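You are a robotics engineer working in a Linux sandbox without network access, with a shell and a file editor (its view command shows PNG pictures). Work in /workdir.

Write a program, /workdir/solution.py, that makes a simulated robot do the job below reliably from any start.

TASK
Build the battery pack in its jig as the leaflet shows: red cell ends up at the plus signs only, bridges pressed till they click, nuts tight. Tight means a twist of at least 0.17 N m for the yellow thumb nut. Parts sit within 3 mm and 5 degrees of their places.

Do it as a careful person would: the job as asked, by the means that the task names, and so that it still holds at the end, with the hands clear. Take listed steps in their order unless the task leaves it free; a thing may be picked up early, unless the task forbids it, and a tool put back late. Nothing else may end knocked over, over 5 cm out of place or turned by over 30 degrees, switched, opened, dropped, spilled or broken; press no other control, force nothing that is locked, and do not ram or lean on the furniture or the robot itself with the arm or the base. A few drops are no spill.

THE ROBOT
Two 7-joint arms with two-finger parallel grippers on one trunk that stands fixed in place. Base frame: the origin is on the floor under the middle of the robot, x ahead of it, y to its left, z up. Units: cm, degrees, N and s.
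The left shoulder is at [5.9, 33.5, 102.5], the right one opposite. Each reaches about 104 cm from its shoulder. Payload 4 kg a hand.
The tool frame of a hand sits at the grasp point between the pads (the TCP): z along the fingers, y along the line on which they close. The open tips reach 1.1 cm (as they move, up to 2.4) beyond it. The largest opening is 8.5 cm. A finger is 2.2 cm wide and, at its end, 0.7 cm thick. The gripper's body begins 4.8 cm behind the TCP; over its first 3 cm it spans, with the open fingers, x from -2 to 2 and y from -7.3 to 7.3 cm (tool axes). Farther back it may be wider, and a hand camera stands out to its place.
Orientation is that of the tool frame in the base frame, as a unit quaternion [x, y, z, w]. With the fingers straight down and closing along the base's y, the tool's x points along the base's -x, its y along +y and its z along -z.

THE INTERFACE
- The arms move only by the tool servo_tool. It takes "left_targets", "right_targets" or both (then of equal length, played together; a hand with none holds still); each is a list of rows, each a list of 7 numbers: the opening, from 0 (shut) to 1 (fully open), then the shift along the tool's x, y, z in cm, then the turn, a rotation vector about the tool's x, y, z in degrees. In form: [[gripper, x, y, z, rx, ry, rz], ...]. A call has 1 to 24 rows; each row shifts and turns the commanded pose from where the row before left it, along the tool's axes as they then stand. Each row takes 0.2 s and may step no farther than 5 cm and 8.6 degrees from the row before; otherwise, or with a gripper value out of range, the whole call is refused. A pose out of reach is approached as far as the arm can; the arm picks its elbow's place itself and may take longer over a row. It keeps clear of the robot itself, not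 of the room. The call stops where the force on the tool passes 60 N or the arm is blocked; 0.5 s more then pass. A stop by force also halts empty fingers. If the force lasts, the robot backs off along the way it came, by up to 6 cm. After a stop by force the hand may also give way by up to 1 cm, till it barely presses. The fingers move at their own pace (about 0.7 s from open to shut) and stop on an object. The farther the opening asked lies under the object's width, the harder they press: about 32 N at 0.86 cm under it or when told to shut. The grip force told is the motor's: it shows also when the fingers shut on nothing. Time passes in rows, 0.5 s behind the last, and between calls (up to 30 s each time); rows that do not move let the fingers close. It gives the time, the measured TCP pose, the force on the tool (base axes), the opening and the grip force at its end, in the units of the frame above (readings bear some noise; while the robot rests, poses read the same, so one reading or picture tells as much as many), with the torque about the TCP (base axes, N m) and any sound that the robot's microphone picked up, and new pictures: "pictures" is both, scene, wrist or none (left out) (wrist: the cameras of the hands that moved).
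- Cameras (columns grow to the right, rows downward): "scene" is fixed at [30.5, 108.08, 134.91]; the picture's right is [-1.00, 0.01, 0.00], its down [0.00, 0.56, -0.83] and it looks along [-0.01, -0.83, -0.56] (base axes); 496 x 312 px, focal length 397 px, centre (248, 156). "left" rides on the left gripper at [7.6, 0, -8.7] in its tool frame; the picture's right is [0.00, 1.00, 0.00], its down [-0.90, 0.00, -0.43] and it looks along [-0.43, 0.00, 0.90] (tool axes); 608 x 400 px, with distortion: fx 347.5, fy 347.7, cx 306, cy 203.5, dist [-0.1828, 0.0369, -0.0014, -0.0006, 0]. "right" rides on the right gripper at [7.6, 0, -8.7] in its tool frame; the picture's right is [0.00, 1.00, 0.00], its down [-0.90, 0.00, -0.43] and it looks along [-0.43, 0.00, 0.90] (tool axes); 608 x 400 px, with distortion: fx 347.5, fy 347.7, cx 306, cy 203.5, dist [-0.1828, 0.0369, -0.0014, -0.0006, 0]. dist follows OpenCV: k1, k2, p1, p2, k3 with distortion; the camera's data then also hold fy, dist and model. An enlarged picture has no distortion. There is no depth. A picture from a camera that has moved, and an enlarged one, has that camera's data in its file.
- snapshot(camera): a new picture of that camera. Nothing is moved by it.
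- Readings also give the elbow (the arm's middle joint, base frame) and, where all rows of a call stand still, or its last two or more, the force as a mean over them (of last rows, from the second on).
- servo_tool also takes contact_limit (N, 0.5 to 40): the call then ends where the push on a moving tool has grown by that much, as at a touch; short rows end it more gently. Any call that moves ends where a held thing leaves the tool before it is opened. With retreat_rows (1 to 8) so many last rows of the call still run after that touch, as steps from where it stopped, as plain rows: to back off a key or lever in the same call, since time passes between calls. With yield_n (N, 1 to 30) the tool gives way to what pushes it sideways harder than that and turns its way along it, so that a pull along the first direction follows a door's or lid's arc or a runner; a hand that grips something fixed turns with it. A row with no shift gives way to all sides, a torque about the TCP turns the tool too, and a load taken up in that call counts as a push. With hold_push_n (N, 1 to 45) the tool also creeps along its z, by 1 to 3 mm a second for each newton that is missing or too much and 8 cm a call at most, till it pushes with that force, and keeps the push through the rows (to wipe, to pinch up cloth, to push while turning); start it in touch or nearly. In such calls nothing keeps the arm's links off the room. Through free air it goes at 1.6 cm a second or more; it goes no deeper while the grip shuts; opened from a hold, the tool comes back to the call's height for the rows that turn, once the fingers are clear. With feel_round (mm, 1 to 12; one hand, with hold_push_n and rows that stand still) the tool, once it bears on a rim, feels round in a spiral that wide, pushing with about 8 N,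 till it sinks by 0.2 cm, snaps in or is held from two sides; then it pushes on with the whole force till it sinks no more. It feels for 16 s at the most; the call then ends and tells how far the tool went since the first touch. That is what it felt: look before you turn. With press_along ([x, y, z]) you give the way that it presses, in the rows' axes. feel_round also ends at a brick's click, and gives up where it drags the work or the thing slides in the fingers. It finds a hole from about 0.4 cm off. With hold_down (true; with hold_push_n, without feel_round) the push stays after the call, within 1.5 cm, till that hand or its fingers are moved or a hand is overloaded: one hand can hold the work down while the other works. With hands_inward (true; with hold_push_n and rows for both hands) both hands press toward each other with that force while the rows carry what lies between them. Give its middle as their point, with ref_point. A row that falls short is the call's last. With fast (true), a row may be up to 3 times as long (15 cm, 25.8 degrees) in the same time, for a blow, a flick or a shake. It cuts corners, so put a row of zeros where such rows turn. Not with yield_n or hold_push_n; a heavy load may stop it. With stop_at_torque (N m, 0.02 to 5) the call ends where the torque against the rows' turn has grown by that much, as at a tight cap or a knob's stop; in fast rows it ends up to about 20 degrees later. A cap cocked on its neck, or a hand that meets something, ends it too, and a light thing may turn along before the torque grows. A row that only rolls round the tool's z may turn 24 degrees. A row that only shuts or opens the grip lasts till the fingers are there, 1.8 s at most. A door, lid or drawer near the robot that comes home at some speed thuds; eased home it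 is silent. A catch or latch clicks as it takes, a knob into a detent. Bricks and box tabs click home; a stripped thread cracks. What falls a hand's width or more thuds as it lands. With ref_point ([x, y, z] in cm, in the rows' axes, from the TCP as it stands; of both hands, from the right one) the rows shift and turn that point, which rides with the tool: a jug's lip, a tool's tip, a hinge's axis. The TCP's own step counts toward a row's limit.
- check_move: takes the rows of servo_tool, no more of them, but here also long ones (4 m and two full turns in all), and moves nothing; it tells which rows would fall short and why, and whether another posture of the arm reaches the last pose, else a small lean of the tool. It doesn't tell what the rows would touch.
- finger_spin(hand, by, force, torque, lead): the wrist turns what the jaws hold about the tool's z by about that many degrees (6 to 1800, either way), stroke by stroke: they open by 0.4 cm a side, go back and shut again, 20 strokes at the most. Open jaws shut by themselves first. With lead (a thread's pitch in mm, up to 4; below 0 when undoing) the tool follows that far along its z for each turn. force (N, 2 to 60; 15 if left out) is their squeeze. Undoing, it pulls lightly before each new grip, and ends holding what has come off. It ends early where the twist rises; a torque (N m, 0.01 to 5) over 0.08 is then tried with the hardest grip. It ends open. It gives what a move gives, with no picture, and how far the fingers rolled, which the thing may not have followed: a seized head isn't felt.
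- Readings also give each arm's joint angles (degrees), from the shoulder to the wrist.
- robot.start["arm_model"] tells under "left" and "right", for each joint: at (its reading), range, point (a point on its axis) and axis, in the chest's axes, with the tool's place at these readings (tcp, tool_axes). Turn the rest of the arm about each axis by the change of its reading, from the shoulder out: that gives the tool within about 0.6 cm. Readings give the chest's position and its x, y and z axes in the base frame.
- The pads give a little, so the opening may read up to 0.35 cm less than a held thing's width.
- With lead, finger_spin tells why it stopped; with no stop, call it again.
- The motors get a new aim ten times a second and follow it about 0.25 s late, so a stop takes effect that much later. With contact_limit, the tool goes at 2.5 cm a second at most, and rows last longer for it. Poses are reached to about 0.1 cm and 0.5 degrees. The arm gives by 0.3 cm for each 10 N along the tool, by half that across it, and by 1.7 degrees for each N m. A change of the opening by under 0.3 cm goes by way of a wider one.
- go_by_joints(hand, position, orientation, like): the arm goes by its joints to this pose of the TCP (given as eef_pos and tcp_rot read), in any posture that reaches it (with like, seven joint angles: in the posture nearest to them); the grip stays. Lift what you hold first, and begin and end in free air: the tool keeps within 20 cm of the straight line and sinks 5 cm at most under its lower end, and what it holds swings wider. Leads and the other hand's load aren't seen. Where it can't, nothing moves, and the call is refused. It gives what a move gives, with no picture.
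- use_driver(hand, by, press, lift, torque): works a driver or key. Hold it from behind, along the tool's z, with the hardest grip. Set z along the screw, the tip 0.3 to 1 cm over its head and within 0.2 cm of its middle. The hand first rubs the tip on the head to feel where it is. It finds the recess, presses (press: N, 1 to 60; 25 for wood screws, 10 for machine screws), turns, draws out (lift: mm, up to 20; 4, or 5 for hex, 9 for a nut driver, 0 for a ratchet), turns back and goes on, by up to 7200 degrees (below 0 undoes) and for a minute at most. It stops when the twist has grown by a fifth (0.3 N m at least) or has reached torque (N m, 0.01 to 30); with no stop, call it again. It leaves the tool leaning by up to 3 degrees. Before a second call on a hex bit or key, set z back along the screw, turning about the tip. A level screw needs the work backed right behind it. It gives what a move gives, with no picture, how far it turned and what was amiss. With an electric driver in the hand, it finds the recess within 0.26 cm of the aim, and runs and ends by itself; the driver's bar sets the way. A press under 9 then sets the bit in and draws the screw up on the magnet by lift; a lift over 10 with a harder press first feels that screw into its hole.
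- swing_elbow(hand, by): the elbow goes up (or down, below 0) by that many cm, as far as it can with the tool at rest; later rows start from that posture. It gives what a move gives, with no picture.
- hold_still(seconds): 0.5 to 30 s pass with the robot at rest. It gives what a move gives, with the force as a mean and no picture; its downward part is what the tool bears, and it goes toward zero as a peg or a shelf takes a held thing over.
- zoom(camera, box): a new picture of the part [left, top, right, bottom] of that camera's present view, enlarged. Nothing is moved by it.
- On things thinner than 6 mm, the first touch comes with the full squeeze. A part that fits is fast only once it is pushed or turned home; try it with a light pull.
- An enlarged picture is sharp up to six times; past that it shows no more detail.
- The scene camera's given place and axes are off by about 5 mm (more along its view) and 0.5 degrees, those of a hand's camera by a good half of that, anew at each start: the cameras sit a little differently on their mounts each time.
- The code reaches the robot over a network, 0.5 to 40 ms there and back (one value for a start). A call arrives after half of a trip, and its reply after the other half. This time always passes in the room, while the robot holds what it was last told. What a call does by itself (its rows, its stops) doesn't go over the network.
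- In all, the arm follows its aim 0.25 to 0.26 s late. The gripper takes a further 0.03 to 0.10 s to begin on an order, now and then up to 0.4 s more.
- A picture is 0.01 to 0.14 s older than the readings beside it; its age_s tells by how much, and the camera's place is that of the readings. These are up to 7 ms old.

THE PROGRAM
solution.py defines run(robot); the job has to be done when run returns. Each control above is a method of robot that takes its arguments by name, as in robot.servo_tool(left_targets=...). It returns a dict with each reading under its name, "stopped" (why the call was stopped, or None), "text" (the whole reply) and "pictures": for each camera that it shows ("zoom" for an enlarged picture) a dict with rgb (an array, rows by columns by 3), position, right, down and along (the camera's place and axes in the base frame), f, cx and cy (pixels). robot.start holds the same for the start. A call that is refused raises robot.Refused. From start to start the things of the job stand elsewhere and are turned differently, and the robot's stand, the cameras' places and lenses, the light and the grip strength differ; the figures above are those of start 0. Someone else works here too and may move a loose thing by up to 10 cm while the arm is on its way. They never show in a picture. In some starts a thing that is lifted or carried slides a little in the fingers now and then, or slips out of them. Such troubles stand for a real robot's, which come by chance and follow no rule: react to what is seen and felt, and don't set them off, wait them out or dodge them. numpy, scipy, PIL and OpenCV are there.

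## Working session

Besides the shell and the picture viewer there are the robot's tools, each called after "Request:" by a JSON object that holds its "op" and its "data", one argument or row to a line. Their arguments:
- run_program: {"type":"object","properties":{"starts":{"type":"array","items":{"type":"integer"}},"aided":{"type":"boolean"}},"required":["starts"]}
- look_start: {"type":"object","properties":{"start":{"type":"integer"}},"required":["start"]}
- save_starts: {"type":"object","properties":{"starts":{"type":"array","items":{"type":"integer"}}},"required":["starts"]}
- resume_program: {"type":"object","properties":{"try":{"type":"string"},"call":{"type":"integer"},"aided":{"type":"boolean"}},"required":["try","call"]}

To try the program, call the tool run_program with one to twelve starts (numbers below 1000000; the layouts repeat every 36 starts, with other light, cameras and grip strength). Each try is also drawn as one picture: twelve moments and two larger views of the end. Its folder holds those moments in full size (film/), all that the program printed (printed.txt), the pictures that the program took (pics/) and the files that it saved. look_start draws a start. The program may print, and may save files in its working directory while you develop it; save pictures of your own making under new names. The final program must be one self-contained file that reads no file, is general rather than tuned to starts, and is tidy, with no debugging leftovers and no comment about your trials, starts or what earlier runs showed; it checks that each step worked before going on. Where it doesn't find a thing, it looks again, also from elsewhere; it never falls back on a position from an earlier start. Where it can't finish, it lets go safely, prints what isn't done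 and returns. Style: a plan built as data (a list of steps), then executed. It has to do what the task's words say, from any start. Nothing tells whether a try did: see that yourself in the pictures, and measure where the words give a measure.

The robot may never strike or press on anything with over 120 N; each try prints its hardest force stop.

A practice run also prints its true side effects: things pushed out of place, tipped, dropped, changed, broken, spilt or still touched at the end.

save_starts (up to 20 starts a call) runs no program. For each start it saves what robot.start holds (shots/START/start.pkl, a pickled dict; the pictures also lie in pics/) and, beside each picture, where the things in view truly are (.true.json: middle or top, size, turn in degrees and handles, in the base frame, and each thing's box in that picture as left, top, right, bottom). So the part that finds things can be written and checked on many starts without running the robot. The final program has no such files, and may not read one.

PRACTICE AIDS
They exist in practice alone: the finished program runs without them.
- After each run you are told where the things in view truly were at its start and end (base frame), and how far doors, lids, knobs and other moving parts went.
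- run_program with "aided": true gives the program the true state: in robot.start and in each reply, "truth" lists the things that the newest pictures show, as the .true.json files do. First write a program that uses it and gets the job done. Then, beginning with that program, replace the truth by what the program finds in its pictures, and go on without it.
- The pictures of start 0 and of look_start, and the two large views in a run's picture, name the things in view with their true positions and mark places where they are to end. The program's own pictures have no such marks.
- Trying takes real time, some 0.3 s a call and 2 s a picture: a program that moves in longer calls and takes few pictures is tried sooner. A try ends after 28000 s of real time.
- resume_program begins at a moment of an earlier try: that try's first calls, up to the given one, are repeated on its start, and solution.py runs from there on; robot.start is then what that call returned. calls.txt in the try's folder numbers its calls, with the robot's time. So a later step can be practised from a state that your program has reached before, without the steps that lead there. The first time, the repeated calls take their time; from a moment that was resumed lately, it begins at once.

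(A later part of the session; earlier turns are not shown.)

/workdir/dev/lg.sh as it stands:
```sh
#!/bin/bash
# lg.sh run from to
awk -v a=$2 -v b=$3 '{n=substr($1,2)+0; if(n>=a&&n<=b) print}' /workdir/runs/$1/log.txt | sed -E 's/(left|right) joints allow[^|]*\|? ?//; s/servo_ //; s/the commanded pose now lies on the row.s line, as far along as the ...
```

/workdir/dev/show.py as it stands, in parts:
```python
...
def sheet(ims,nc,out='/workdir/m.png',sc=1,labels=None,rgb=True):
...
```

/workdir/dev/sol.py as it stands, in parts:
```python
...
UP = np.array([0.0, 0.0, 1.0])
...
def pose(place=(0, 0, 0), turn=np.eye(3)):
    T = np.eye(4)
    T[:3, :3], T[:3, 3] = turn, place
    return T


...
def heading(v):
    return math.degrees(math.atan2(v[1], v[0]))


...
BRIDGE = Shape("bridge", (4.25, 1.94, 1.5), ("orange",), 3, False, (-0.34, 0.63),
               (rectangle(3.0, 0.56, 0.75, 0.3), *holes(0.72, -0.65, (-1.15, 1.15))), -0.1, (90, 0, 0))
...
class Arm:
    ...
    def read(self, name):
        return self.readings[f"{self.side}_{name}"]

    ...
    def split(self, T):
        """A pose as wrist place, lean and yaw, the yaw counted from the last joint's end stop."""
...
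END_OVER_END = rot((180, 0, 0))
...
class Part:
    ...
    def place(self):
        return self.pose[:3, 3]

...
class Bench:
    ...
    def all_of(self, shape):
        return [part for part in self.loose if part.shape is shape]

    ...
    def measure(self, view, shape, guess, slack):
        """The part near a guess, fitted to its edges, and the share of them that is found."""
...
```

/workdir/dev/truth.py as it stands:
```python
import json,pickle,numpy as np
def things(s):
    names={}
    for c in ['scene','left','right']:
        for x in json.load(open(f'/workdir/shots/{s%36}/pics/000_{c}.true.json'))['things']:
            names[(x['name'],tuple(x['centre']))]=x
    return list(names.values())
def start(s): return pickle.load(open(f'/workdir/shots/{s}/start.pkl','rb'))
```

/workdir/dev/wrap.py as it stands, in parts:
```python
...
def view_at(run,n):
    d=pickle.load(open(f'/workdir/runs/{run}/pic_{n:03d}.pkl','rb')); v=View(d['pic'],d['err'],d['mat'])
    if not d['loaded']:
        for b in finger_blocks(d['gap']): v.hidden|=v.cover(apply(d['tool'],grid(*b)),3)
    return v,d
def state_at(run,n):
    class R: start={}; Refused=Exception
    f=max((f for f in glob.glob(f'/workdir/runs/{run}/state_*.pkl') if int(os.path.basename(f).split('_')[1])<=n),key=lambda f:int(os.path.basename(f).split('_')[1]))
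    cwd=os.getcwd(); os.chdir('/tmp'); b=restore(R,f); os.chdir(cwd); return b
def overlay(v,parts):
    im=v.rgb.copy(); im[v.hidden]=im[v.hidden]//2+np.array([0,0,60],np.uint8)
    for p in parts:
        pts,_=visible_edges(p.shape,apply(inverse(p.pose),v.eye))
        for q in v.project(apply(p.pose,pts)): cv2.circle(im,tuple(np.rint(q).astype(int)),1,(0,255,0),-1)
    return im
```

```bash
cd /workdir; dev/lg.sh 040_start160 201 241 | cut -c1-250; cat > /tmp/v.py <<'E'
import sys; sys.path.insert(0,'/workdir/dev')
from wrap import *; from show import sheet
import glob
run='040_start160'
for n in (201,212,250,261,299,340):
    f=state_at(run,n); print(n,[(p.place.round(1),round(p.pose[2,2],2),round(heading(p.pose[:3,0])),round(p.sharpness,1)) for p in f.bench.all_of(BRIDGE)])
ims=[];lab=[]
for n in (218,221,224,227,230,233,253,267,302,305,308,311):
    v,d=view_at(run,n); ims.append(v.rgb); lab.append(n)
sheet(ims,3,labels=lab,sc=0.9)
E
python /tmp/v.py
```

```text
[201 320s] snapshot left pic 46
[201 320s] SEATED 0.93 [0.05 0. 0.06]
[201 320s] DONE 6 real 346 [[-36,15,15,82,-4,83,5],[41,59,26,47,-22,77,-67]]
[202 324s] approach>travel l 16 [71.43,9.97,83.08] F [-0.3,-0.3,-0.1] g 3.83 0.0 
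[204 325s] approach>follow_part>look snapshot left pic 47
[205 328s] approach l 3 {cl: 6} [71.44,10.12,79.19] F [0.4,1.0,0.1] g 3.83 0.1 
[207 329s] approach>follow_part>look snapshot left pic 48
[208 330s] take l 2 [71.37,10.17,78.48] F [-0.2,0.4,-0.2] g 3.83 0.0 
[209 332s] take l 4 {cl: 4} [71.42,10.18,77.25] F [-0.6,0.9,0.2] g 3.83 0.2 
[210 333s] take>grip l 1 [71.42,10.18,77.25] F [0.4,-0.7,0.3] g 2.03 24.9 
[211 334s] take l 3 [71.4,10.19,79.76] F [-0.2,0.0,-0.3] g 2.03 24.8 
[212 336s] put>travel l 18 [71.09,9.68,89.71] F [0.4,-0.2,0.5] g 0.0 20.0 stopped in row 9 : the held thing left the tool; the commanded pose is now the measured one
[212 336s] PRINT Trouble: the bridge slipped out of the fingers.
[212 336s] TROUBLE the bridge slipped out of the fingers
[213 337s] recover>grip l 1 [71.13,9.83,89.73] F [0.1,0.0,0.0] g 0.0 20.8 
[214 338s] recover l 4 [70.79,9.93,95.66] F [-0.8,-0.6,-1.0] g 0.0 20.1 
[215 341s] recover r hold_s 0 {seconds: 2} [34.98,-64.03,108.2] F [0.1,0.0,0.1] g 2.9 0.2 
[216 343s] recover>hunt>tour>view_at>travel l 5 [73.7,8.8,99.27] F [1.4,0.6,-0.1] g 8.55 0.1 
[218 344s] recover>hunt>tour>view_at snapshot left pic 49
[219 348s] recover>hunt>examine>views_round>view_at>travel l 15 [65.85,8.47,88.88] F [0.1,-0.4,0.0] g 8.55 0.0 
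[221 349s] recover>hunt>examine>views_round>view_at snapshot left pic 50
[222 352s] recover>hunt>examine>views_round>view_at>travel l 12 [69.54,8.69,88.77] F [0.9,-0.1,0.0] g 8.55 0.0 
[224 353s] recover>hunt>examine>views_round>view_at snapshot left pic 51
[225 356s] recover>hunt>examine>views_round>view_at>travel l 10 [70.64,12.03,88.77] F [0.2,-0.1,-1.1] g 8.55 0.0 
[227 357s] recover>hunt>examine>views_round>view_at snapshot left pic 52
[228 360s] recover>hunt>examine>views_round>view_at>travel l 12 [67.56,14.27,88.77] F [0.6,-0.1,-0.2] g 8.55 0.1 
[230 361s] recover>hunt>examine>views_round>view_at snapshot left pic 53
[230 361s] AFTER DROP bridge [71.09 9.68 89.71] [] lacks 0
[231 365s] approach>travel l 10 [80.4,18.48,82.95] F [0.5,0.1,-0.5] g 3.19 0.0 
[233 366s] approach>follow_part>look snapshot left pic 54
[234 368s] approach l 3 {cl: 6} [81.16,18.79,79.12] F [-0.1,-0.3,0.1] g 3.19 0.1 
[236 369s] approach>follow_part>look snapshot left pic 55
[237 370s] take l 2 [81.23,18.84,78.52] F [0.3,0.6,0.1] g 3.19 0.0 
[238 372s] take l 4 {cl: 4} [81.48,19.02,77.26] F [0.8,0.3,-0.8] g 3.19 0.0 
[239 373s] take>grip l 1 [81.48,19.02,77.23] F [0.1,0.5,-0.5] g 1.99 25.2 
[240 374s] take l 3 [81.53,18.98,79.67] F [-0.3,-0.1,-0.5] g 1.99 25.1 
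[241 379s] put>travel l 21 [64.53,0.19,87.94] F [-0.2,0.8,-0.2] g 1.99 24.8 
201 [(array([81.9, 19.2, 74.8]), np.float64(1.0), 35, np.float64(14.5)), (array([79.,  2., 75.]), np.float64(1.0), 70, np.float64(11.1)), (array([71.5, 10.1, 75. ]), np.float64(1.0), 155, np.float64(14.6))]
212 [(array([81.8, 19.4, 74.8]), np.float64(1.0), 35, np.float64(16.5)), (array([78.9,  2. , 75. ]), np.float64(1.0), 70, np.float64(10.3))]
250 [(array([78.9,  2.1, 75. ]), np.float64(1.0), 70, np.float64(10.1)), (array([67.4, 11.2, 75. ]), np.float64(-1.0), -25, 10.0)]
261 [(array([67.4, 11.2, 75. ]), np.float64(-1.0), -25, 10.0)]
299 [(array([67.4, 11.2, 75. ]), np.float64(-1.0), -25, np.float64(8.5))]
340 []
```

View /workdir/m.png

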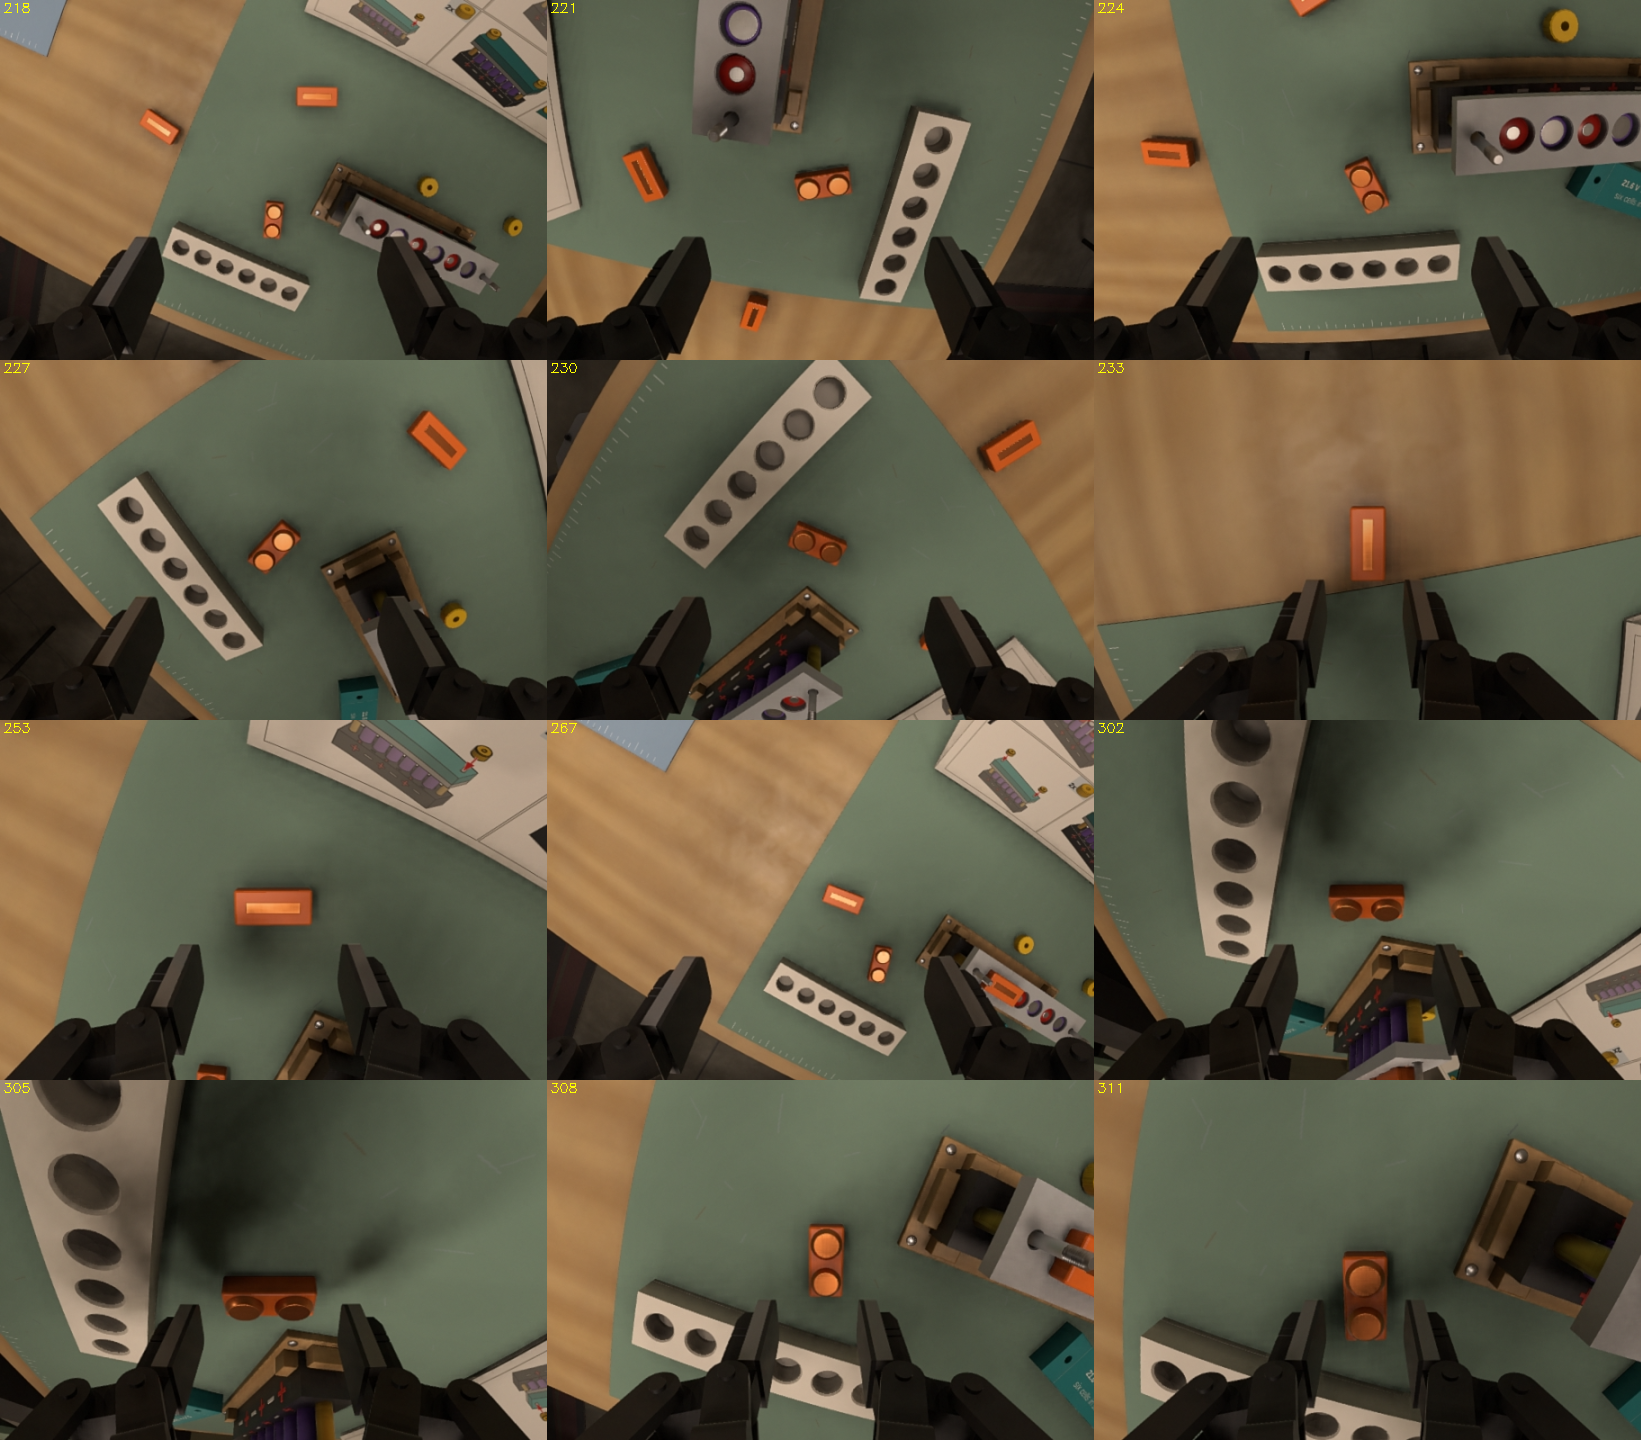

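```bash
cd /workdir; cat > /tmp/v.py <<'E'
import sys; sys.path.insert(0,'/workdir/dev')
from wrap import *; from show import sheet
run='040_start160'
f=state_at(run,299); b=f.bench
p=b.all_of(BRIDGE)[0]; T0=p.pose.copy()
over=pose(UP*0,END_OVER_END)
ims=[]
for n in (302,305,308,311,352,355):
    v,d=view_at(run,n)
    if n==352: T0=state_at(run,381).way.part.pose; T0=T0@over
    res=[]
    for G in (T0,T0@over):
        q,e=b.measure(v,BRIDGE,G,0.6); res.append((round(q.pose[2,2]),q.place.round(2),round(e,2)))
        ims.append(overlay(v,[q])[120:330,200:420])
    print(n,res)
sheet(ims,4,sc=1.8)
E
python /tmp/v.py; dev/lg.sh 040_start163 205 262 | cut -c1-200
```

```text
302 [(-1, array([67.43, 11.11, 74.96]), 0.7), (1, array([67.56, 11.41, 74.96]), 0.67)]
305 [(-1, array([67.37, 11.05, 74.96]), 0.65), (1, array([67.52, 11.49, 74.96]), 0.62)]
308 [(-1, array([67.38, 11.18, 74.96]), 0.96), (1, array([67.46, 11.15, 74.96]), 0.7)]
311 [(-1, array([67.36, 11.18, 74.96]), 0.94), (1, array([67.48, 11.11, 74.96]), 0.72)]
352 [(-1, array([71.88, 12.14, 74.96]), 0.97), (1, array([71.99, 12.07, 74.96]), 0.76)]
355 [(-1, array([71.84, 12.15, 74.96]), 0.88), (1, array([72.  , 12.05, 74.96]), 0.76)]
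[206 310s] approach>follow_part>look snapshot left pic 47
[207 312s] approach l 3 {cl: 6} [76.92,19.86,79.11] F [0.5,0.1,0.9] g 3.23 0.0 
[209 313s] approach>follow_part>look snapshot left pic 48
[210 314s] take l 2 [76.85,19.93,78.53] F [0.0,0.4,-0.4] g 3.23 0.0 
[211 315s] take l 4 {cl: 4} [76.86,19.92,77.39] F [0.0,0.6,0.4] g 3.23 0.1 
[212 316s] take>grip l 1 [76.86,19.92,77.38] F [0.8,0.5,0.8] g 2.01 44.4 
[213 318s] take l 3 [76.96,19.95,79.78] F [1.4,-0.2,-0.6] g 2.01 44.7 
[214 322s] put>travel l 20 [64.71,0.54,87.94] F [0.2,-0.2,-0.1] g 2.01 44.2 
[216 323s] put>check_grip snapshot left pic 49
[216 323s] LOAD slid bridge pitch 0 fit [ 0. -0.03 -0.12] turn -0.0 e 0.82 true None None
[216 323s] LOAD full bridge pitch 0 fit [-0.12 -0.02 0.21] turn -1.9 e 0.94 true None None
[217 325s] put l 3 {cl: 4} [64.71,0.49,86.63] F [0.2,0.5,-0.3] g 2.01 45.2 
[218 326s] put l 2 {cl: 4} [64.76,0.56,86.24] F [0.3,-0.3,-0.3] g 2.01 44.3 
[219 328s] put l 8 {cl: 4} [64.8,0.35,85.23] F [-1.1,0.1,0.9] g 2.01 45.0 stopped in row 8 : TOUCH; 
[220 329s] put l 6 {hold_push_n: 15} [64.86,0.36,85.17] F [-3.1,1.4,16.2] g 2.01 44.6 
[221 330s] put l 3 [64.61,0.54,85.65] F [-0.3,0.9,-0.3] g 2.01 45.0 
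[223 331s] put>check_grip snapshot left pic 50
[223 331s] LOAD slid bridge pitch 0 fit [-0. -0.01 -0.04] turn 0.0 e 0.76 true None None
[223 331s] LOAD full bridge pitch 0 fit [-0.12 -0. 0.19] turn -2.7 e 0.97 true None None
[224 332s] put l 2 {cl: 4} [64.68,0.49,86.26] F [-0.1,-1.2,0.0] g 2.01 45.2 
[225 333s] put l 1 {cl: 4} [64.86,0.5,86.08] F [-0.2,-0.3,0.5] g 2.01 44.7 
[226 335s] put l 8 {cl: 4} [64.75,0.43,85.24] F [-0.4,0.3,0.9] g 2.01 44.7 stopped in row 6 : TOUCH; 
[227 337s] put l 6 {hold_push_n: 15} [64.86,0.37,85.17] F [-3.4,0.9,15.9] g 2.01 44.8 
[228 338s] put l 3 [64.62,0.57,85.64] F [0.4,0.2,0.0] g 2.01 45.0 
[230 339s] put>check_grip snapshot left pic 51
[230 339s] LOAD slid bridge pitch 0 fit [ 0. -0.02 -0.11] turn 0.0 e 0.79 true None None
[230 339s] LOAD full bridge pitch 0 fit [-0.09 -0.01 0.16] turn -3.0 e 0.94 true None None
[231 340s] put l 2 {cl: 4} [64.83,0.51,86.4] F [-0.4,0.3,1.0] g 2.01 44.9 
[232 341s] put l 2 {cl: 4} [64.68,0.5,86.08] F [-0.1,0.3,-0.1] g 2.01 44.6 
[233 343s] put l 8 {cl: 4} [64.76,0.45,85.25] F [0.7,0.5,0.4] g 2.01 44.7 stopped in row 6 : TOUCH; 
[234 344s] put l 6 {hold_push_n: 15} [64.84,0.38,85.17] F [-2.8,2.3,14.6] g 2.01 44.9 
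[235 346s] put l 3 [64.54,0.51,85.75] F [1.2,-0.9,0.9] g 2.01 45.1 
[235 346s] PRINT Trouble: the bridge wont go home.
[235 346s] TROUBLE the bridge wont go home
[236 347s] recover l 3 [64.51,0.53,88.18] F [-0.8,0.1,0.5] g 2.01 44.8 
[237 351s] recover>set_aside>put>travel l 18 [72.03,15.98,79.78] F [-0.2,0.0,-0.8] g 2.01 44.6 
[239 352s] recover>set_aside>put>check_grip snapshot left pic 52
[239 352s] LOAD slid bridge pitch 0 fit [ 0. -0.01 -0.03] turn 0.0 e 0.92 true None None
[239 352s] LOAD full bridge pitch 0 fit [-0.03 -0.01 0.16] turn -2.2 e 0.96 true None None
[240 353s] recover>set_aside>put l 3 {cl: 4} [71.97,16.05,78.63] F [1.1,-0.2,-0.1] g 2.01 45.0 
[241 354s] recover>set_aside>put l 2 {cl: 4} [71.99,16.02,78.2] F [0.0,1.0,0.1] g 2.01 45.5 
[242 356s] recover>set_aside>put l 10 {cl: 4} [72.04,15.99,77.58] F [0.4,0.0,0.0] g 2.01 44.4 stopped in row 5 : TOUCH; 
[243 357s] recover>set_aside>let_go>grip l 1 [72.04,15.99,77.57] F [-0.1,0.3,-0.5] g 3.08 0.0 
[244 358s] recover>set_aside>let_go l 2 [72.01,16.08,79.47] F [-0.5,0.0,-0.2] g 3.08 0.0 
[245 360s] approach>travel l 6 [72.13,15.96,83.15] F [-0.4,0.0,1.2] g 3.27 0.0 
[247 361s] approach>follow_part>look snapshot left pic 53
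[248 363s] approach l 3 {cl: 6} [72.05,16.09,79.05] F [0.3,0.5,-0.4] g 3.27 0.0 
[250 364s] approach>follow_part>look snapshot left pic 54
[251 365s] take l 2 [72.0,15.99,78.5] F [0.0,0.9,-0.4] g 3.27 0.1 
[252 367s] take l 4 {cl: 4} [72.0,16.0,77.17] F [0.2,0.3,-0.1] g 3.27 0.1 
[253 368s] take>grip l 1 [71.99,16.0,77.26] F [-0.2,0.7,-0.3] g 1.99 44.8 
[254 369s] take l 3 [72.07,16.0,79.82] F [-0.2,-0.4,0.6] g 1.99 44.7 
[255 373s] put>travel l 18 [65.69,2.46,89.56] F [-1.2,-1.7,-0.5] g 0.0 36.5 heard: thud | stopped in row 15 : the held thing left the tool; the commanded pose is now the measured one
[255 373s] PRINT Trouble: the bridge slipped out of the fingers.
[255 373s] TROUBLE the bridge slipped out of the fingers
[256 373s] recover>grip l 1 [65.71,2.51,89.57] F [0.2,0.3,-0.6] g 0.0 36.3 
[257 375s] recover l 3 [65.62,2.39,95.59] F [-0.2,-0.9,-0.2] g 0.0 35.9 
[258 377s] recover r hold_s 0 {seconds: 2} [34.89,-63.9,107.87] F [-0.4,0.0,-0.1] g 2.78 0.1 
[259 380s] recover>hunt>tour>view_at>travel l 11 [68.17,1.17,99.26] F [0.1,-0.3,0.0] g 8.49 0.0 
[261 381s] recover>hunt>tour>view_at snapshot left pic 55
[262 385s] recover>hunt>examine>views_round>view_at>travel l 14 [67.05,8.91,88.66] F [0.4,0.2,0.3] g 8.49 0.1 
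```

View /workdir/m.png

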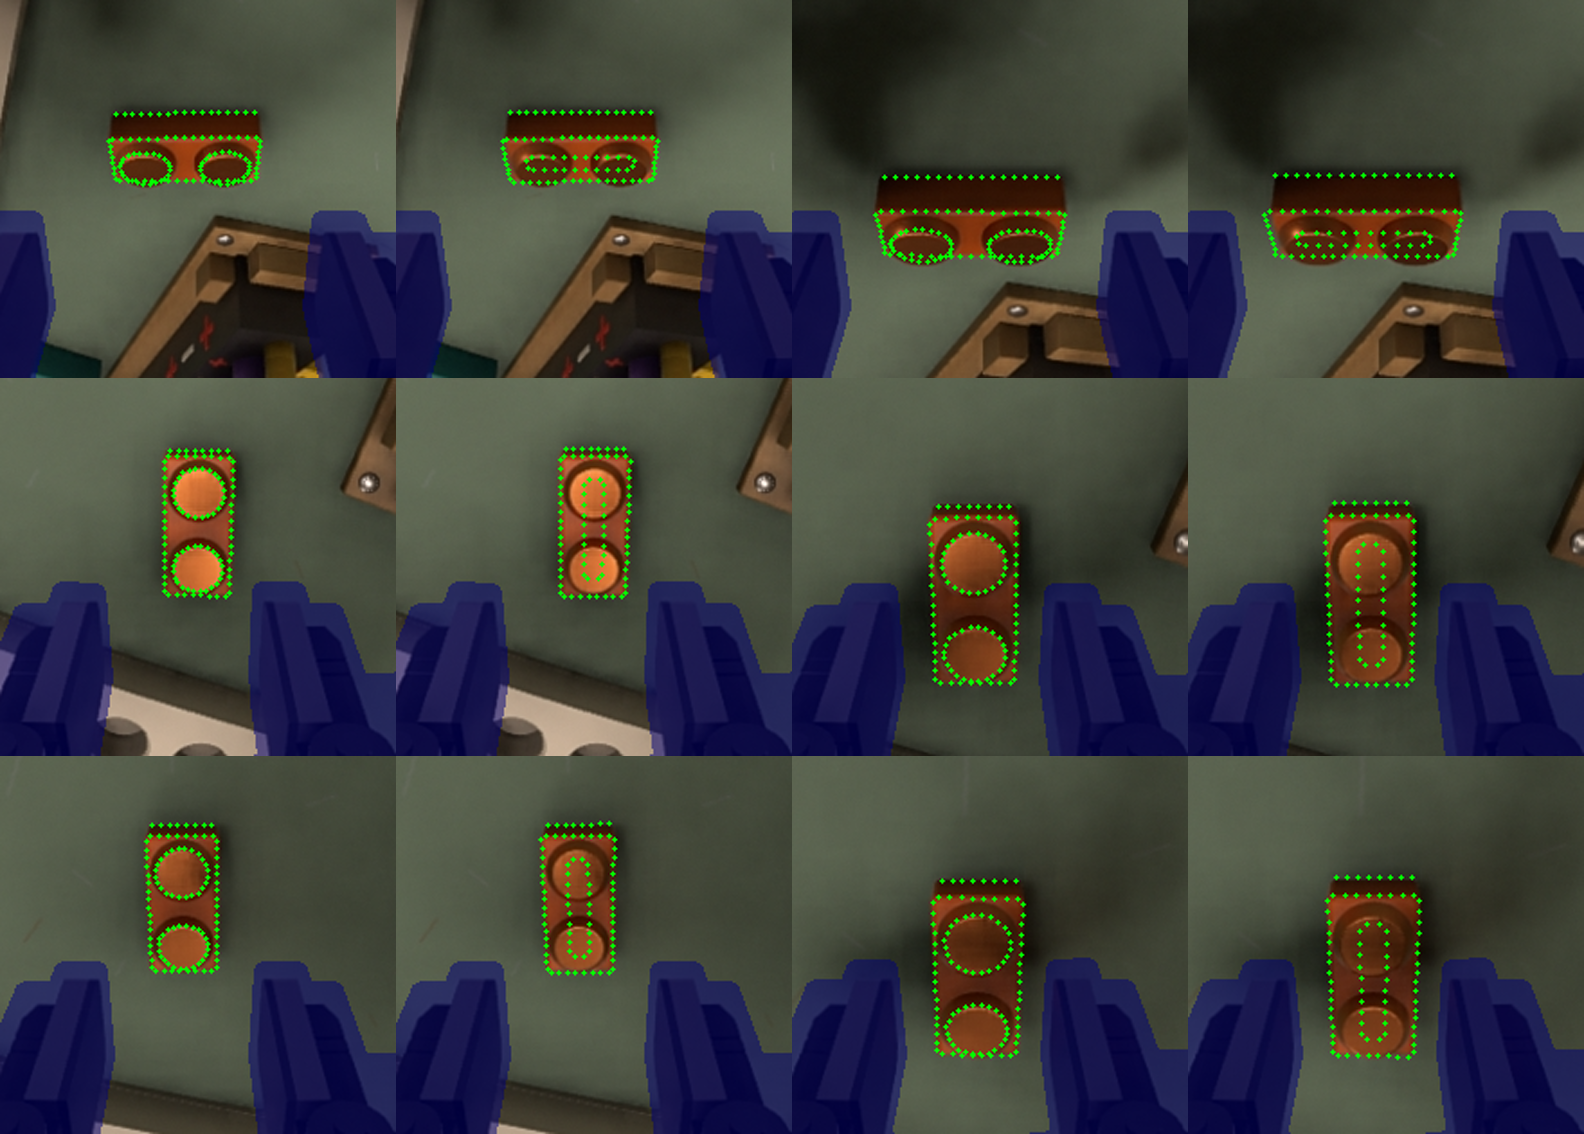

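```bash
cd /workdir; dev/lg.sh 034_start144 228 290 M 260 | grep -v snapshot | cut -c1-220;  dev/lg.sh 040_start163 211 236 M 260 | grep -E 'put |take' | cut -c1-220; dev/lg.sh 040_start163 262 300 M 260 | grep -E 'put |take|LOAD' | cut -c1-220
```

```text
[229 339s] SEATED 0.83 [ 0.04 -0.01 0.07]
[229 339s] DONE 8 real 341 [[-8,20,57,83,-17,86,18],[10,25,12,112,-8,44,-84]]
[230 343s] approach>travel l 16 [50.71,58.29,83.13] F [0.1,-0.7,0.0] M [0.0,0.03,-0.01] g 3.27 0.0 
[233 346s] approach l 3 {cl: 6} [50.8,58.22,79.21] F [0.7,-0.1,-0.4] M [-0.01,0.0,0.0] g 3.27 0.1 
[236 348s] take l 2 [50.7,58.24,78.58] F [0.7,0.4,-0.4] M [0.01,0.03,0.02] g 3.27 0.1 
[237 350s] take l 4 {cl: 4} [50.65,58.19,77.19] F [0.1,0.1,-0.2] M [0.02,0.02,-0.01] g 3.27 0.0 
[238 351s] take>grip l 1 [50.64,58.18,77.18] F [0.4,-0.4,-0.1] M [0.03,0.0,0.01] g 2.0 31.8 
[239 352s] take l 3 [50.76,58.17,79.78] F [0.3,0.4,0.0] M [-0.01,-0.03,0.04] g 2.0 31.6 
[240 357s] put>travel l 23 [45.47,26.9,87.72] F [-0.2,0.7,0.1] M [-0.01,0.01,0.01] g 2.0 31.5 
[242 358s] LOAD slid bridge pitch 0 fit [ 0. -0.01 -0.21] turn 0.0 e 0.73 true None None
[242 358s] LOAD full bridge pitch 0 fit [-0.05 -0.01 0.04] turn -3.3 e 0.85 true None None
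[243 359s] put l 3 {cl: 4} [45.51,26.92,86.4] F [0.6,0.7,1.0] M [0.0,0.01,0.03] g 2.0 31.4 
[244 360s] put l 2 {cl: 4} [45.49,26.79,85.87] F [-0.3,-0.5,0.3] M [-0.02,0.03,-0.02] g 2.0 31.8 
[245 362s] put l 8 {cl: 4} [45.46,26.89,85.06] F [-0.4,-1.0,1.0] M [0.0,-0.01,-0.03] g 2.0 31.6 stopped in row 6 : TOUCH; 
[246 364s] put l 6 {hold_push_n: 15} [45.55,26.86,84.99] F [-1.4,-0.5,14.2] M [0.34,0.04,0.03] g 2.0 31.4 
[247 365s] put l 3 [45.46,26.99,85.94] F [-0.6,0.0,1.4] M [0.01,0.0,-0.01] g 2.0 32.5 
[249 366s] LOAD slid bridge pitch 0 fit [-0. -0.01 -0.03] turn 0.0 e 0.63 true None None
[249 366s] LOAD full bridge pitch 0 fit [ 0.02 -0.01 -0.09] turn -6.3 e 0.90 true None None
[250 367s] put l 1 {cl: 4} [45.46,26.89,86.26] F [-0.7,-0.4,-0.2] M [-0.02,0.01,0.01] g 2.0 32.0 
[251 368s] put l 2 {cl: 4} [45.51,26.78,85.78] F [0.0,0.1,0.3] M [-0.01,-0.01,0.02] g 2.0 31.8 
[252 369s] put l 8 {cl: 4} [45.47,26.9,85.04] F [0.2,-1.0,0.7] M [0.0,0.0,0.03] g 2.0 31.4 stopped in row 5 : TOUCH; 
[253 371s] put l 6 {hold_push_n: 15} [45.56,26.85,84.98] F [-1.9,0.2,14.9] M [0.35,0.09,0.05] g 2.0 31.5 
[254 372s] put l 3 [45.5,26.95,85.92] F [-0.2,-0.3,0.0] M [0.01,-0.02,-0.01] g 2.0 31.9 
[256 373s] LOAD slid bridge pitch 0 fit [ 0. -0.02 0.04] turn 0.0 e 0.70 true None None
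[256 373s] LOAD full bridge pitch 0 fit [-0.03 -0.03 -0.04] turn -5.0 e 0.86 true None None
[257 374s] put l 1 {cl: 4} [45.57,26.95,86.13] F [0.5,0.3,-0.9] M [0.01,0.04,-0.02] g 2.0 32.5 
[258 375s] put l 2 {cl: 4} [45.39,26.85,85.74] F [0.0,-0.7,0.7] M [-0.02,-0.01,-0.02] g 2.0 31.9 
[259 377s] put l 7 {cl: 4} [45.5,26.87,85.09] F [0.7,-0.3,1.3] M [0.05,-0.01,0.02] g 2.0 31.5 stopped in row 5 : TOUCH; 
[260 378s] put l 6 {hold_push_n: 15} [45.56,26.84,84.99] F [-1.1,1.1,14.6] M [0.34,0.01,0.04] g 2.0 32.0 
[261 380s] put l 3 [45.39,26.93,85.85] F [-0.8,0.3,-0.5] M [-0.02,-0.02,-0.01] g 2.0 31.7 
[261 380s] PRINT Trouble: the bridge wont go home.
[261 380s] TROUBLE the bridge wont go home
[262 381s] recover l 3 [45.41,26.85,88.36] F [0.6,-0.4,-0.2] M [-0.01,0.06,0.0] g 2.0 32.2 
[263 386s] recover>set_aside>put>travel l 21 [47.83,52.0,79.61] F [0.8,-0.4,-0.3] M [-0.01,0.02,0.0] g 2.0 31.5 
[265 387s] LOAD slid bridge pitch 0 fit [-0. 0.02 -0.26] turn 0.0 e 0.78 true None None
[265 387s] LOAD full bridge pitch 0 fit [-0.09 0.02 0.04] turn -3.2 e 0.87 true None None
[266 388s] recover>set_aside>put l 2 {cl: 4} [48.09,51.95,78.75] F [-0.1,0.0,-0.6] M [-0.04,0.0,-0.02] g 2.0 31.5 
[267 389s] recover>set_aside>put l 2 {cl: 4} [48.08,51.95,78.19] F [-0.1,-0.5,1.7] M [0.02,0.03,-0.04] g 2.0 31.9 
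[268 390s] recover>set_aside>put l 10 {cl: 4} [47.9,51.91,77.41] F [-0.1,0.2,-0.2] M [0.01,0.02,-0.01] g 2.0 31.6 stopped in row 6 : TOUCH; 
[269 391s] recover>set_aside>let_go>grip l 1 [47.92,51.97,77.39] F [0.9,0.1,0.1] M [0.01,0.02,-0.02] g 3.08 0.1 
[270 392s] recover>set_aside>let_go l 2 [47.95,52.01,79.18] F [-0.6,0.3,0.0] M [0.01,-0.02,0.01] g 3.08 0.0 
[271 394s] approach>travel l 6 [48.0,51.99,83.05] F [0.1,0.2,-0.6] M [0.02,0.02,-0.03] g 3.24 0.1 
[274 397s] approach l 3 {cl: 6} [47.83,52.0,79.09] F [1.0,-0.4,-0.4] M [-0.01,-0.02,0.03] g 3.24 0.0 
[277 400s] take l 2 [47.9,51.91,78.69] F [-0.3,0.0,-0.4] M [0.02,-0.02,-0.01] g 3.24 0.0 
[278 401s] take l 4 {cl: 4} [47.91,52.19,77.22] F [-0.9,0.4,0.6] M [0.01,-0.01,0.01] g 3.24 0.1 
[279 402s] take>grip l 1 [47.91,52.19,77.23] F [-0.6,-0.5,0.2] M [0.01,0.01,0.03] g 1.99 31.5 
[280 403s] take l 3 [47.97,52.16,79.75] F [-0.2,0.6,0.1] M [-0.01,-0.01,0.0] g 1.99 32.0 
[281 408s] put>travel l 21 [45.34,27.04,87.76] F [-0.1,0.0,1.0] M [0.04,0.0,0.03] g 1.99 31.6 
[283 409s] LOAD slid bridge pitch 0 fit [ 0. -0.01 -0.03] turn -0.0 e 0.81 true None None
[283 409s] LOAD full bridge pitch 0 fit [-0.03 -0. -0. ] turn -0.1 e 0.81 true None None
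[284 410s] put l 3 {cl: 4} [45.55,27.09,86.5] F [-0.6,0.5,-0.5] M [0.0,0.0,-0.02] g 1.99 31.8 
[285 411s] put l 2 {cl: 4} [45.57,27.19,85.89] F [0.2,0.2,-1.0] M [-0.02,-0.02,0.02] g 1.99 31.6 
[286 413s] put l 8 {cl: 4} [45.55,27.06,84.85] F [-1.0,0.3,0.7] M [-0.01,0.05,0.01] g 1.99 32.2 heard: snap | stopped in row 7 : TOUCH; 
[287 414s] let_go>grip l 1 [45.56,27.06,84.85] F [-0.4,-0.2,0.0] M [-0.03,0.0,0.01] g 3.07 0.1 
[288 415s] let_go l 2 [45.53,27.09,86.77] F [0.0,-0.7,-0.3] M [0.06,-0.01,-0.01] g 3.07 0.1 
[290 416s] SEATED 0.74 [0.09 0.04 0.05]
[290 416s] DONE 9 real 421 [[-8,20,57,83,-17,86,18],[20,26,16,111,-10,44,-89]]
[211 315s] take l 4 {cl: 4} [76.86,19.92,77.39] F [0.0,0.6,0.4] M [0.01,0.02,0.01] g 3.23 0.1 
[212 316s] take>grip l 1 [76.86,19.92,77.38] F [0.8,0.5,0.8] M [-0.01,-0.05,0.0] g 2.01 44.4 
[213 318s] take l 3 [76.96,19.95,79.78] F [1.4,-0.2,-0.6] M [-0.02,-0.02,-0.03] g 2.01 44.7 
[217 325s] put l 3 {cl: 4} [64.71,0.49,86.63] F [0.2,0.5,-0.3] M [-0.02,0.0,-0.02] g 2.01 45.2 
[218 326s] put l 2 {cl: 4} [64.76,0.56,86.24] F [0.3,-0.3,-0.3] M [-0.03,0.03,0.0] g 2.01 44.3 
[219 328s] put l 8 {cl: 4} [64.8,0.35,85.23] F [-1.1,0.1,0.9] M [0.0,0.01,0.0] g 2.01 45.0 stopped in row 8 : TOUCH; 
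[220 329s] put l 6 {hold_push_n: 15} [64.86,0.36,85.17] F [-3.1,1.4,16.2] M [0.3,-0.05,0.04] g 2.01 44.6 
[221 330s] put l 3 [64.61,0.54,85.65] F [-0.3,0.9,-0.3] M [-0.03,0.0,0.01] g 2.01 45.0 
[224 332s] put l 2 {cl: 4} [64.68,0.49,86.26] F [-0.1,-1.2,0.0] M [0.0,0.03,-0.04] g 2.01 45.2 
[225 333s] put l 1 {cl: 4} [64.86,0.5,86.08] F [-0.2,-0.3,0.5] M [0.0,0.03,0.01] g 2.01 44.7 
[226 335s] put l 8 {cl: 4} [64.75,0.43,85.24] F [-0.4,0.3,0.9] M [-0.01,0.01,0.0] g 2.01 44.7 stopped in row 6 : TOUCH; 
[227 337s] put l 6 {hold_push_n: 15} [64.86,0.37,85.17] F [-3.4,0.9,15.9] M [0.31,-0.05,0.03] g 2.01 44.8 
[228 338s] put l 3 [64.62,0.57,85.64] F [0.4,0.2,0.0] M [0.01,0.01,0.03] g 2.01 45.0 
[231 340s] put l 2 {cl: 4} [64.83,0.51,86.4] F [-0.4,0.3,1.0] M [0.0,-0.01,0.0] g 2.01 44.9 
[232 341s] put l 2 {cl: 4} [64.68,0.5,86.08] F [-0.1,0.3,-0.1] M [-0.02,-0.01,0.02] g 2.01 44.6 
[233 343s] put l 8 {cl: 4} [64.76,0.45,85.25] F [0.7,0.5,0.4] M [0.04,-0.01,-0.04] g 2.01 44.7 stopped in row 6 : TOUCH; 
[234 344s] put l 6 {hold_push_n: 15} [64.84,0.38,85.17] F [-2.8,2.3,14.6] M [0.33,-0.06,0.02] g 2.01 44.9 
[235 346s] put l 3 [64.54,0.51,85.75] F [1.2,-0.9,0.9] M [0.01,-0.01,0.02] g 2.01 45.1 
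[280 407s] take l 2 [68.69,11.28,78.5] F [0.1,0.3,-0.2] M [0.0,0.01,0.03] g 3.25 0.1 
[281 408s] take l 4 {cl: 4} [68.55,11.16,77.2] F [-0.8,0.1,-0.2] M [-0.01,0.02,0.01] g 3.25 0.1 
[282 409s] take>grip l 1 [68.58,11.18,77.24] F [-0.2,0.1,-0.3] M [0.01,0.0,-0.02] g 2.01 45.1 
[283 410s] take l 3 [68.69,11.22,79.74] F [-0.3,-0.2,-0.2] M [0.0,0.02,0.01] g 2.01 44.6 
[286 415s] LOAD slid bridge pitch 0 fit [-0. -0.02 0.14] turn -0.0 e 0.93 true None None
[286 415s] LOAD full bridge pitch 0 fit [-0.01 -0.02 0.18] turn 0.9 e 0.89 true None None
[287 416s] put l 3 {cl: 4} [64.58,0.36,86.43] F [1.2,-0.4,0.5] M [-0.01,-0.03,0.0] g 2.01 45.0 
[288 417s] put l 2 {cl: 4} [64.71,0.37,85.92] F [0.0,0.3,-0.1] M [0.01,-0.02,0.0] g 2.01 44.6 
[289 419s] put l 8 {cl: 4} [64.72,0.4,84.87] F [0.0,0.2,0.4] M [0.03,-0.05,0.03] g 2.01 45.2 heard: snap | stopped in row 8 : TOUCH; 
[300 432s] take l 2 [79.81,14.78,78.65] F [0.2,0.5,0.0] M [-0.02,-0.02,0.03] g 3.3 0.1 
```

```bash
cd /workdir; cat > /tmp/s.py <<'E'
import re,glob
# all bridge insertions: first-try outcome
rows=[]
for f in sorted(glob.glob('runs/0[34][0-9]_start*/log.txt')+glob.glob('runs/02[37]_start*/log.txt')):
    L=open(f).read().split('\n')
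    for i,l in enumerate(L):
        if 'LOAD full bridge' in l and 'set_aside' not in L[i-2]:
            nxt=[x for x in L[i+1:i+8]]
            out=[]
            for x in nxt:
                if 'let_go' in x or 'check_grip' in x or 'PRINT' in x: break
                out.append(x)
            if len(out)<3: continue
            z=lambda x: float(re.search(r'\[[-\d.]+, [-\d.]+, ([-\d.]+)\] F',x).group(1))
            if z(out[2])<82: continue
            how=[k for k,x in enumerate(out) if 'heard: snap' in x]
            g=re.search(r' g ([\d.]+) ([\d.]+)',out[2])
            rows.append((f[5:17],l.split()[0],how,len(out),g.group(1),g.group(2),l.split('bridge')[1].split('true')[0],z(out[2])))
from collections import Counter
print(Counter((tuple(r[2]),r[3]) for r in rows))
for r in rows:
    if r[2]!=[2] and '160' not in r[0]: print(*r)
E
python /tmp/s.py
```

```text
Counter({((2,), 3): 126, ((), 5): 21, ((), 6): 11, ((3,), 4): 3})
023_start127 [345 [] 5 1.99 32.1  pitch 1 fit [-0.01  0.07  0.13] turn -3.1 e 0.89  85.12
023_start127 [352 [] 5 1.99 32.0  pitch 0 fit [-0.06  0.06  0.12] turn -3.3 e 0.84  85.1
023_start127 [359 [] 5 1.99 31.3  pitch 0 fit [-0.03  0.07  0.13] turn -3.2 e 0.86  85.1
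027_start117 [268 [] 5 1.98 41.7  pitch 0 fit [ 0.08 -0.01 -0.02] turn -5.1 e 0.93  85.1
027_start117 [275 [] 5 1.98 41.6  pitch 0 fit [0.05 0.01 0.06] turn -1.8 e 0.90  85.09
027_start117 [282 [] 5 1.98 42.3  pitch 0 fit [0.05 0.03 0.03] turn -1.7 e 0.84  85.05
034_start144 [242 [] 5 2.0 31.6  pitch 0 fit [-0.05 -0.01  0.04] turn -3.3 e 0.85  85.06
034_start144 [249 [] 5 2.0 31.4  pitch 0 fit [ 0.02 -0.01 -0.09] turn -6.3 e 0.90  85.04
034_start144 [256 [] 5 2.0 31.5  pitch 0 fit [-0.03 -0.03 -0.04] turn -5.0 e 0.86  85.09
034_start152 [280 [3] 4 2.0 23.0  pitch 0 fit [-0.1   0.07  0.15] turn 2.0 e 0.97  84.92
040_start150 [353 [] 5 2.01 31.3  pitch 7 fit [-0.1  -0.   -0.09] turn 2.2 e 0.91  85.14
040_start150 [360 [3] 4 2.01 30.8  pitch 7 fit [-0.09  0.03  0.25] turn 2.8 e 0.90  85.13
040_start153 [205 [] 5 1.99 33.1  pitch 0 fit [-0.02 -0.04 -0.02] turn -2.9 e 0.92  85.13
040_start153 [212 [3] 4 1.99 32.8  pitch 0 fit [-0.03 -0.03  0.03] turn -1.1 e 0.89  85.11
040_start163 [216 [] 5 2.01 45.0  pitch 0 fit [-0.12 -0.02  0.21] turn -1.9 e 0.94  85.23
040_start163 [223 [] 5 2.01 44.7  pitch 0 fit [-0.12 -0.    0.19] turn -2.7 e 0.97  85.24
040_start163 [230 [] 5 2.01 44.7  pitch 0 fit [-0.09 -0.01  0.16] turn -3.0 e 0.94  85.25
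```

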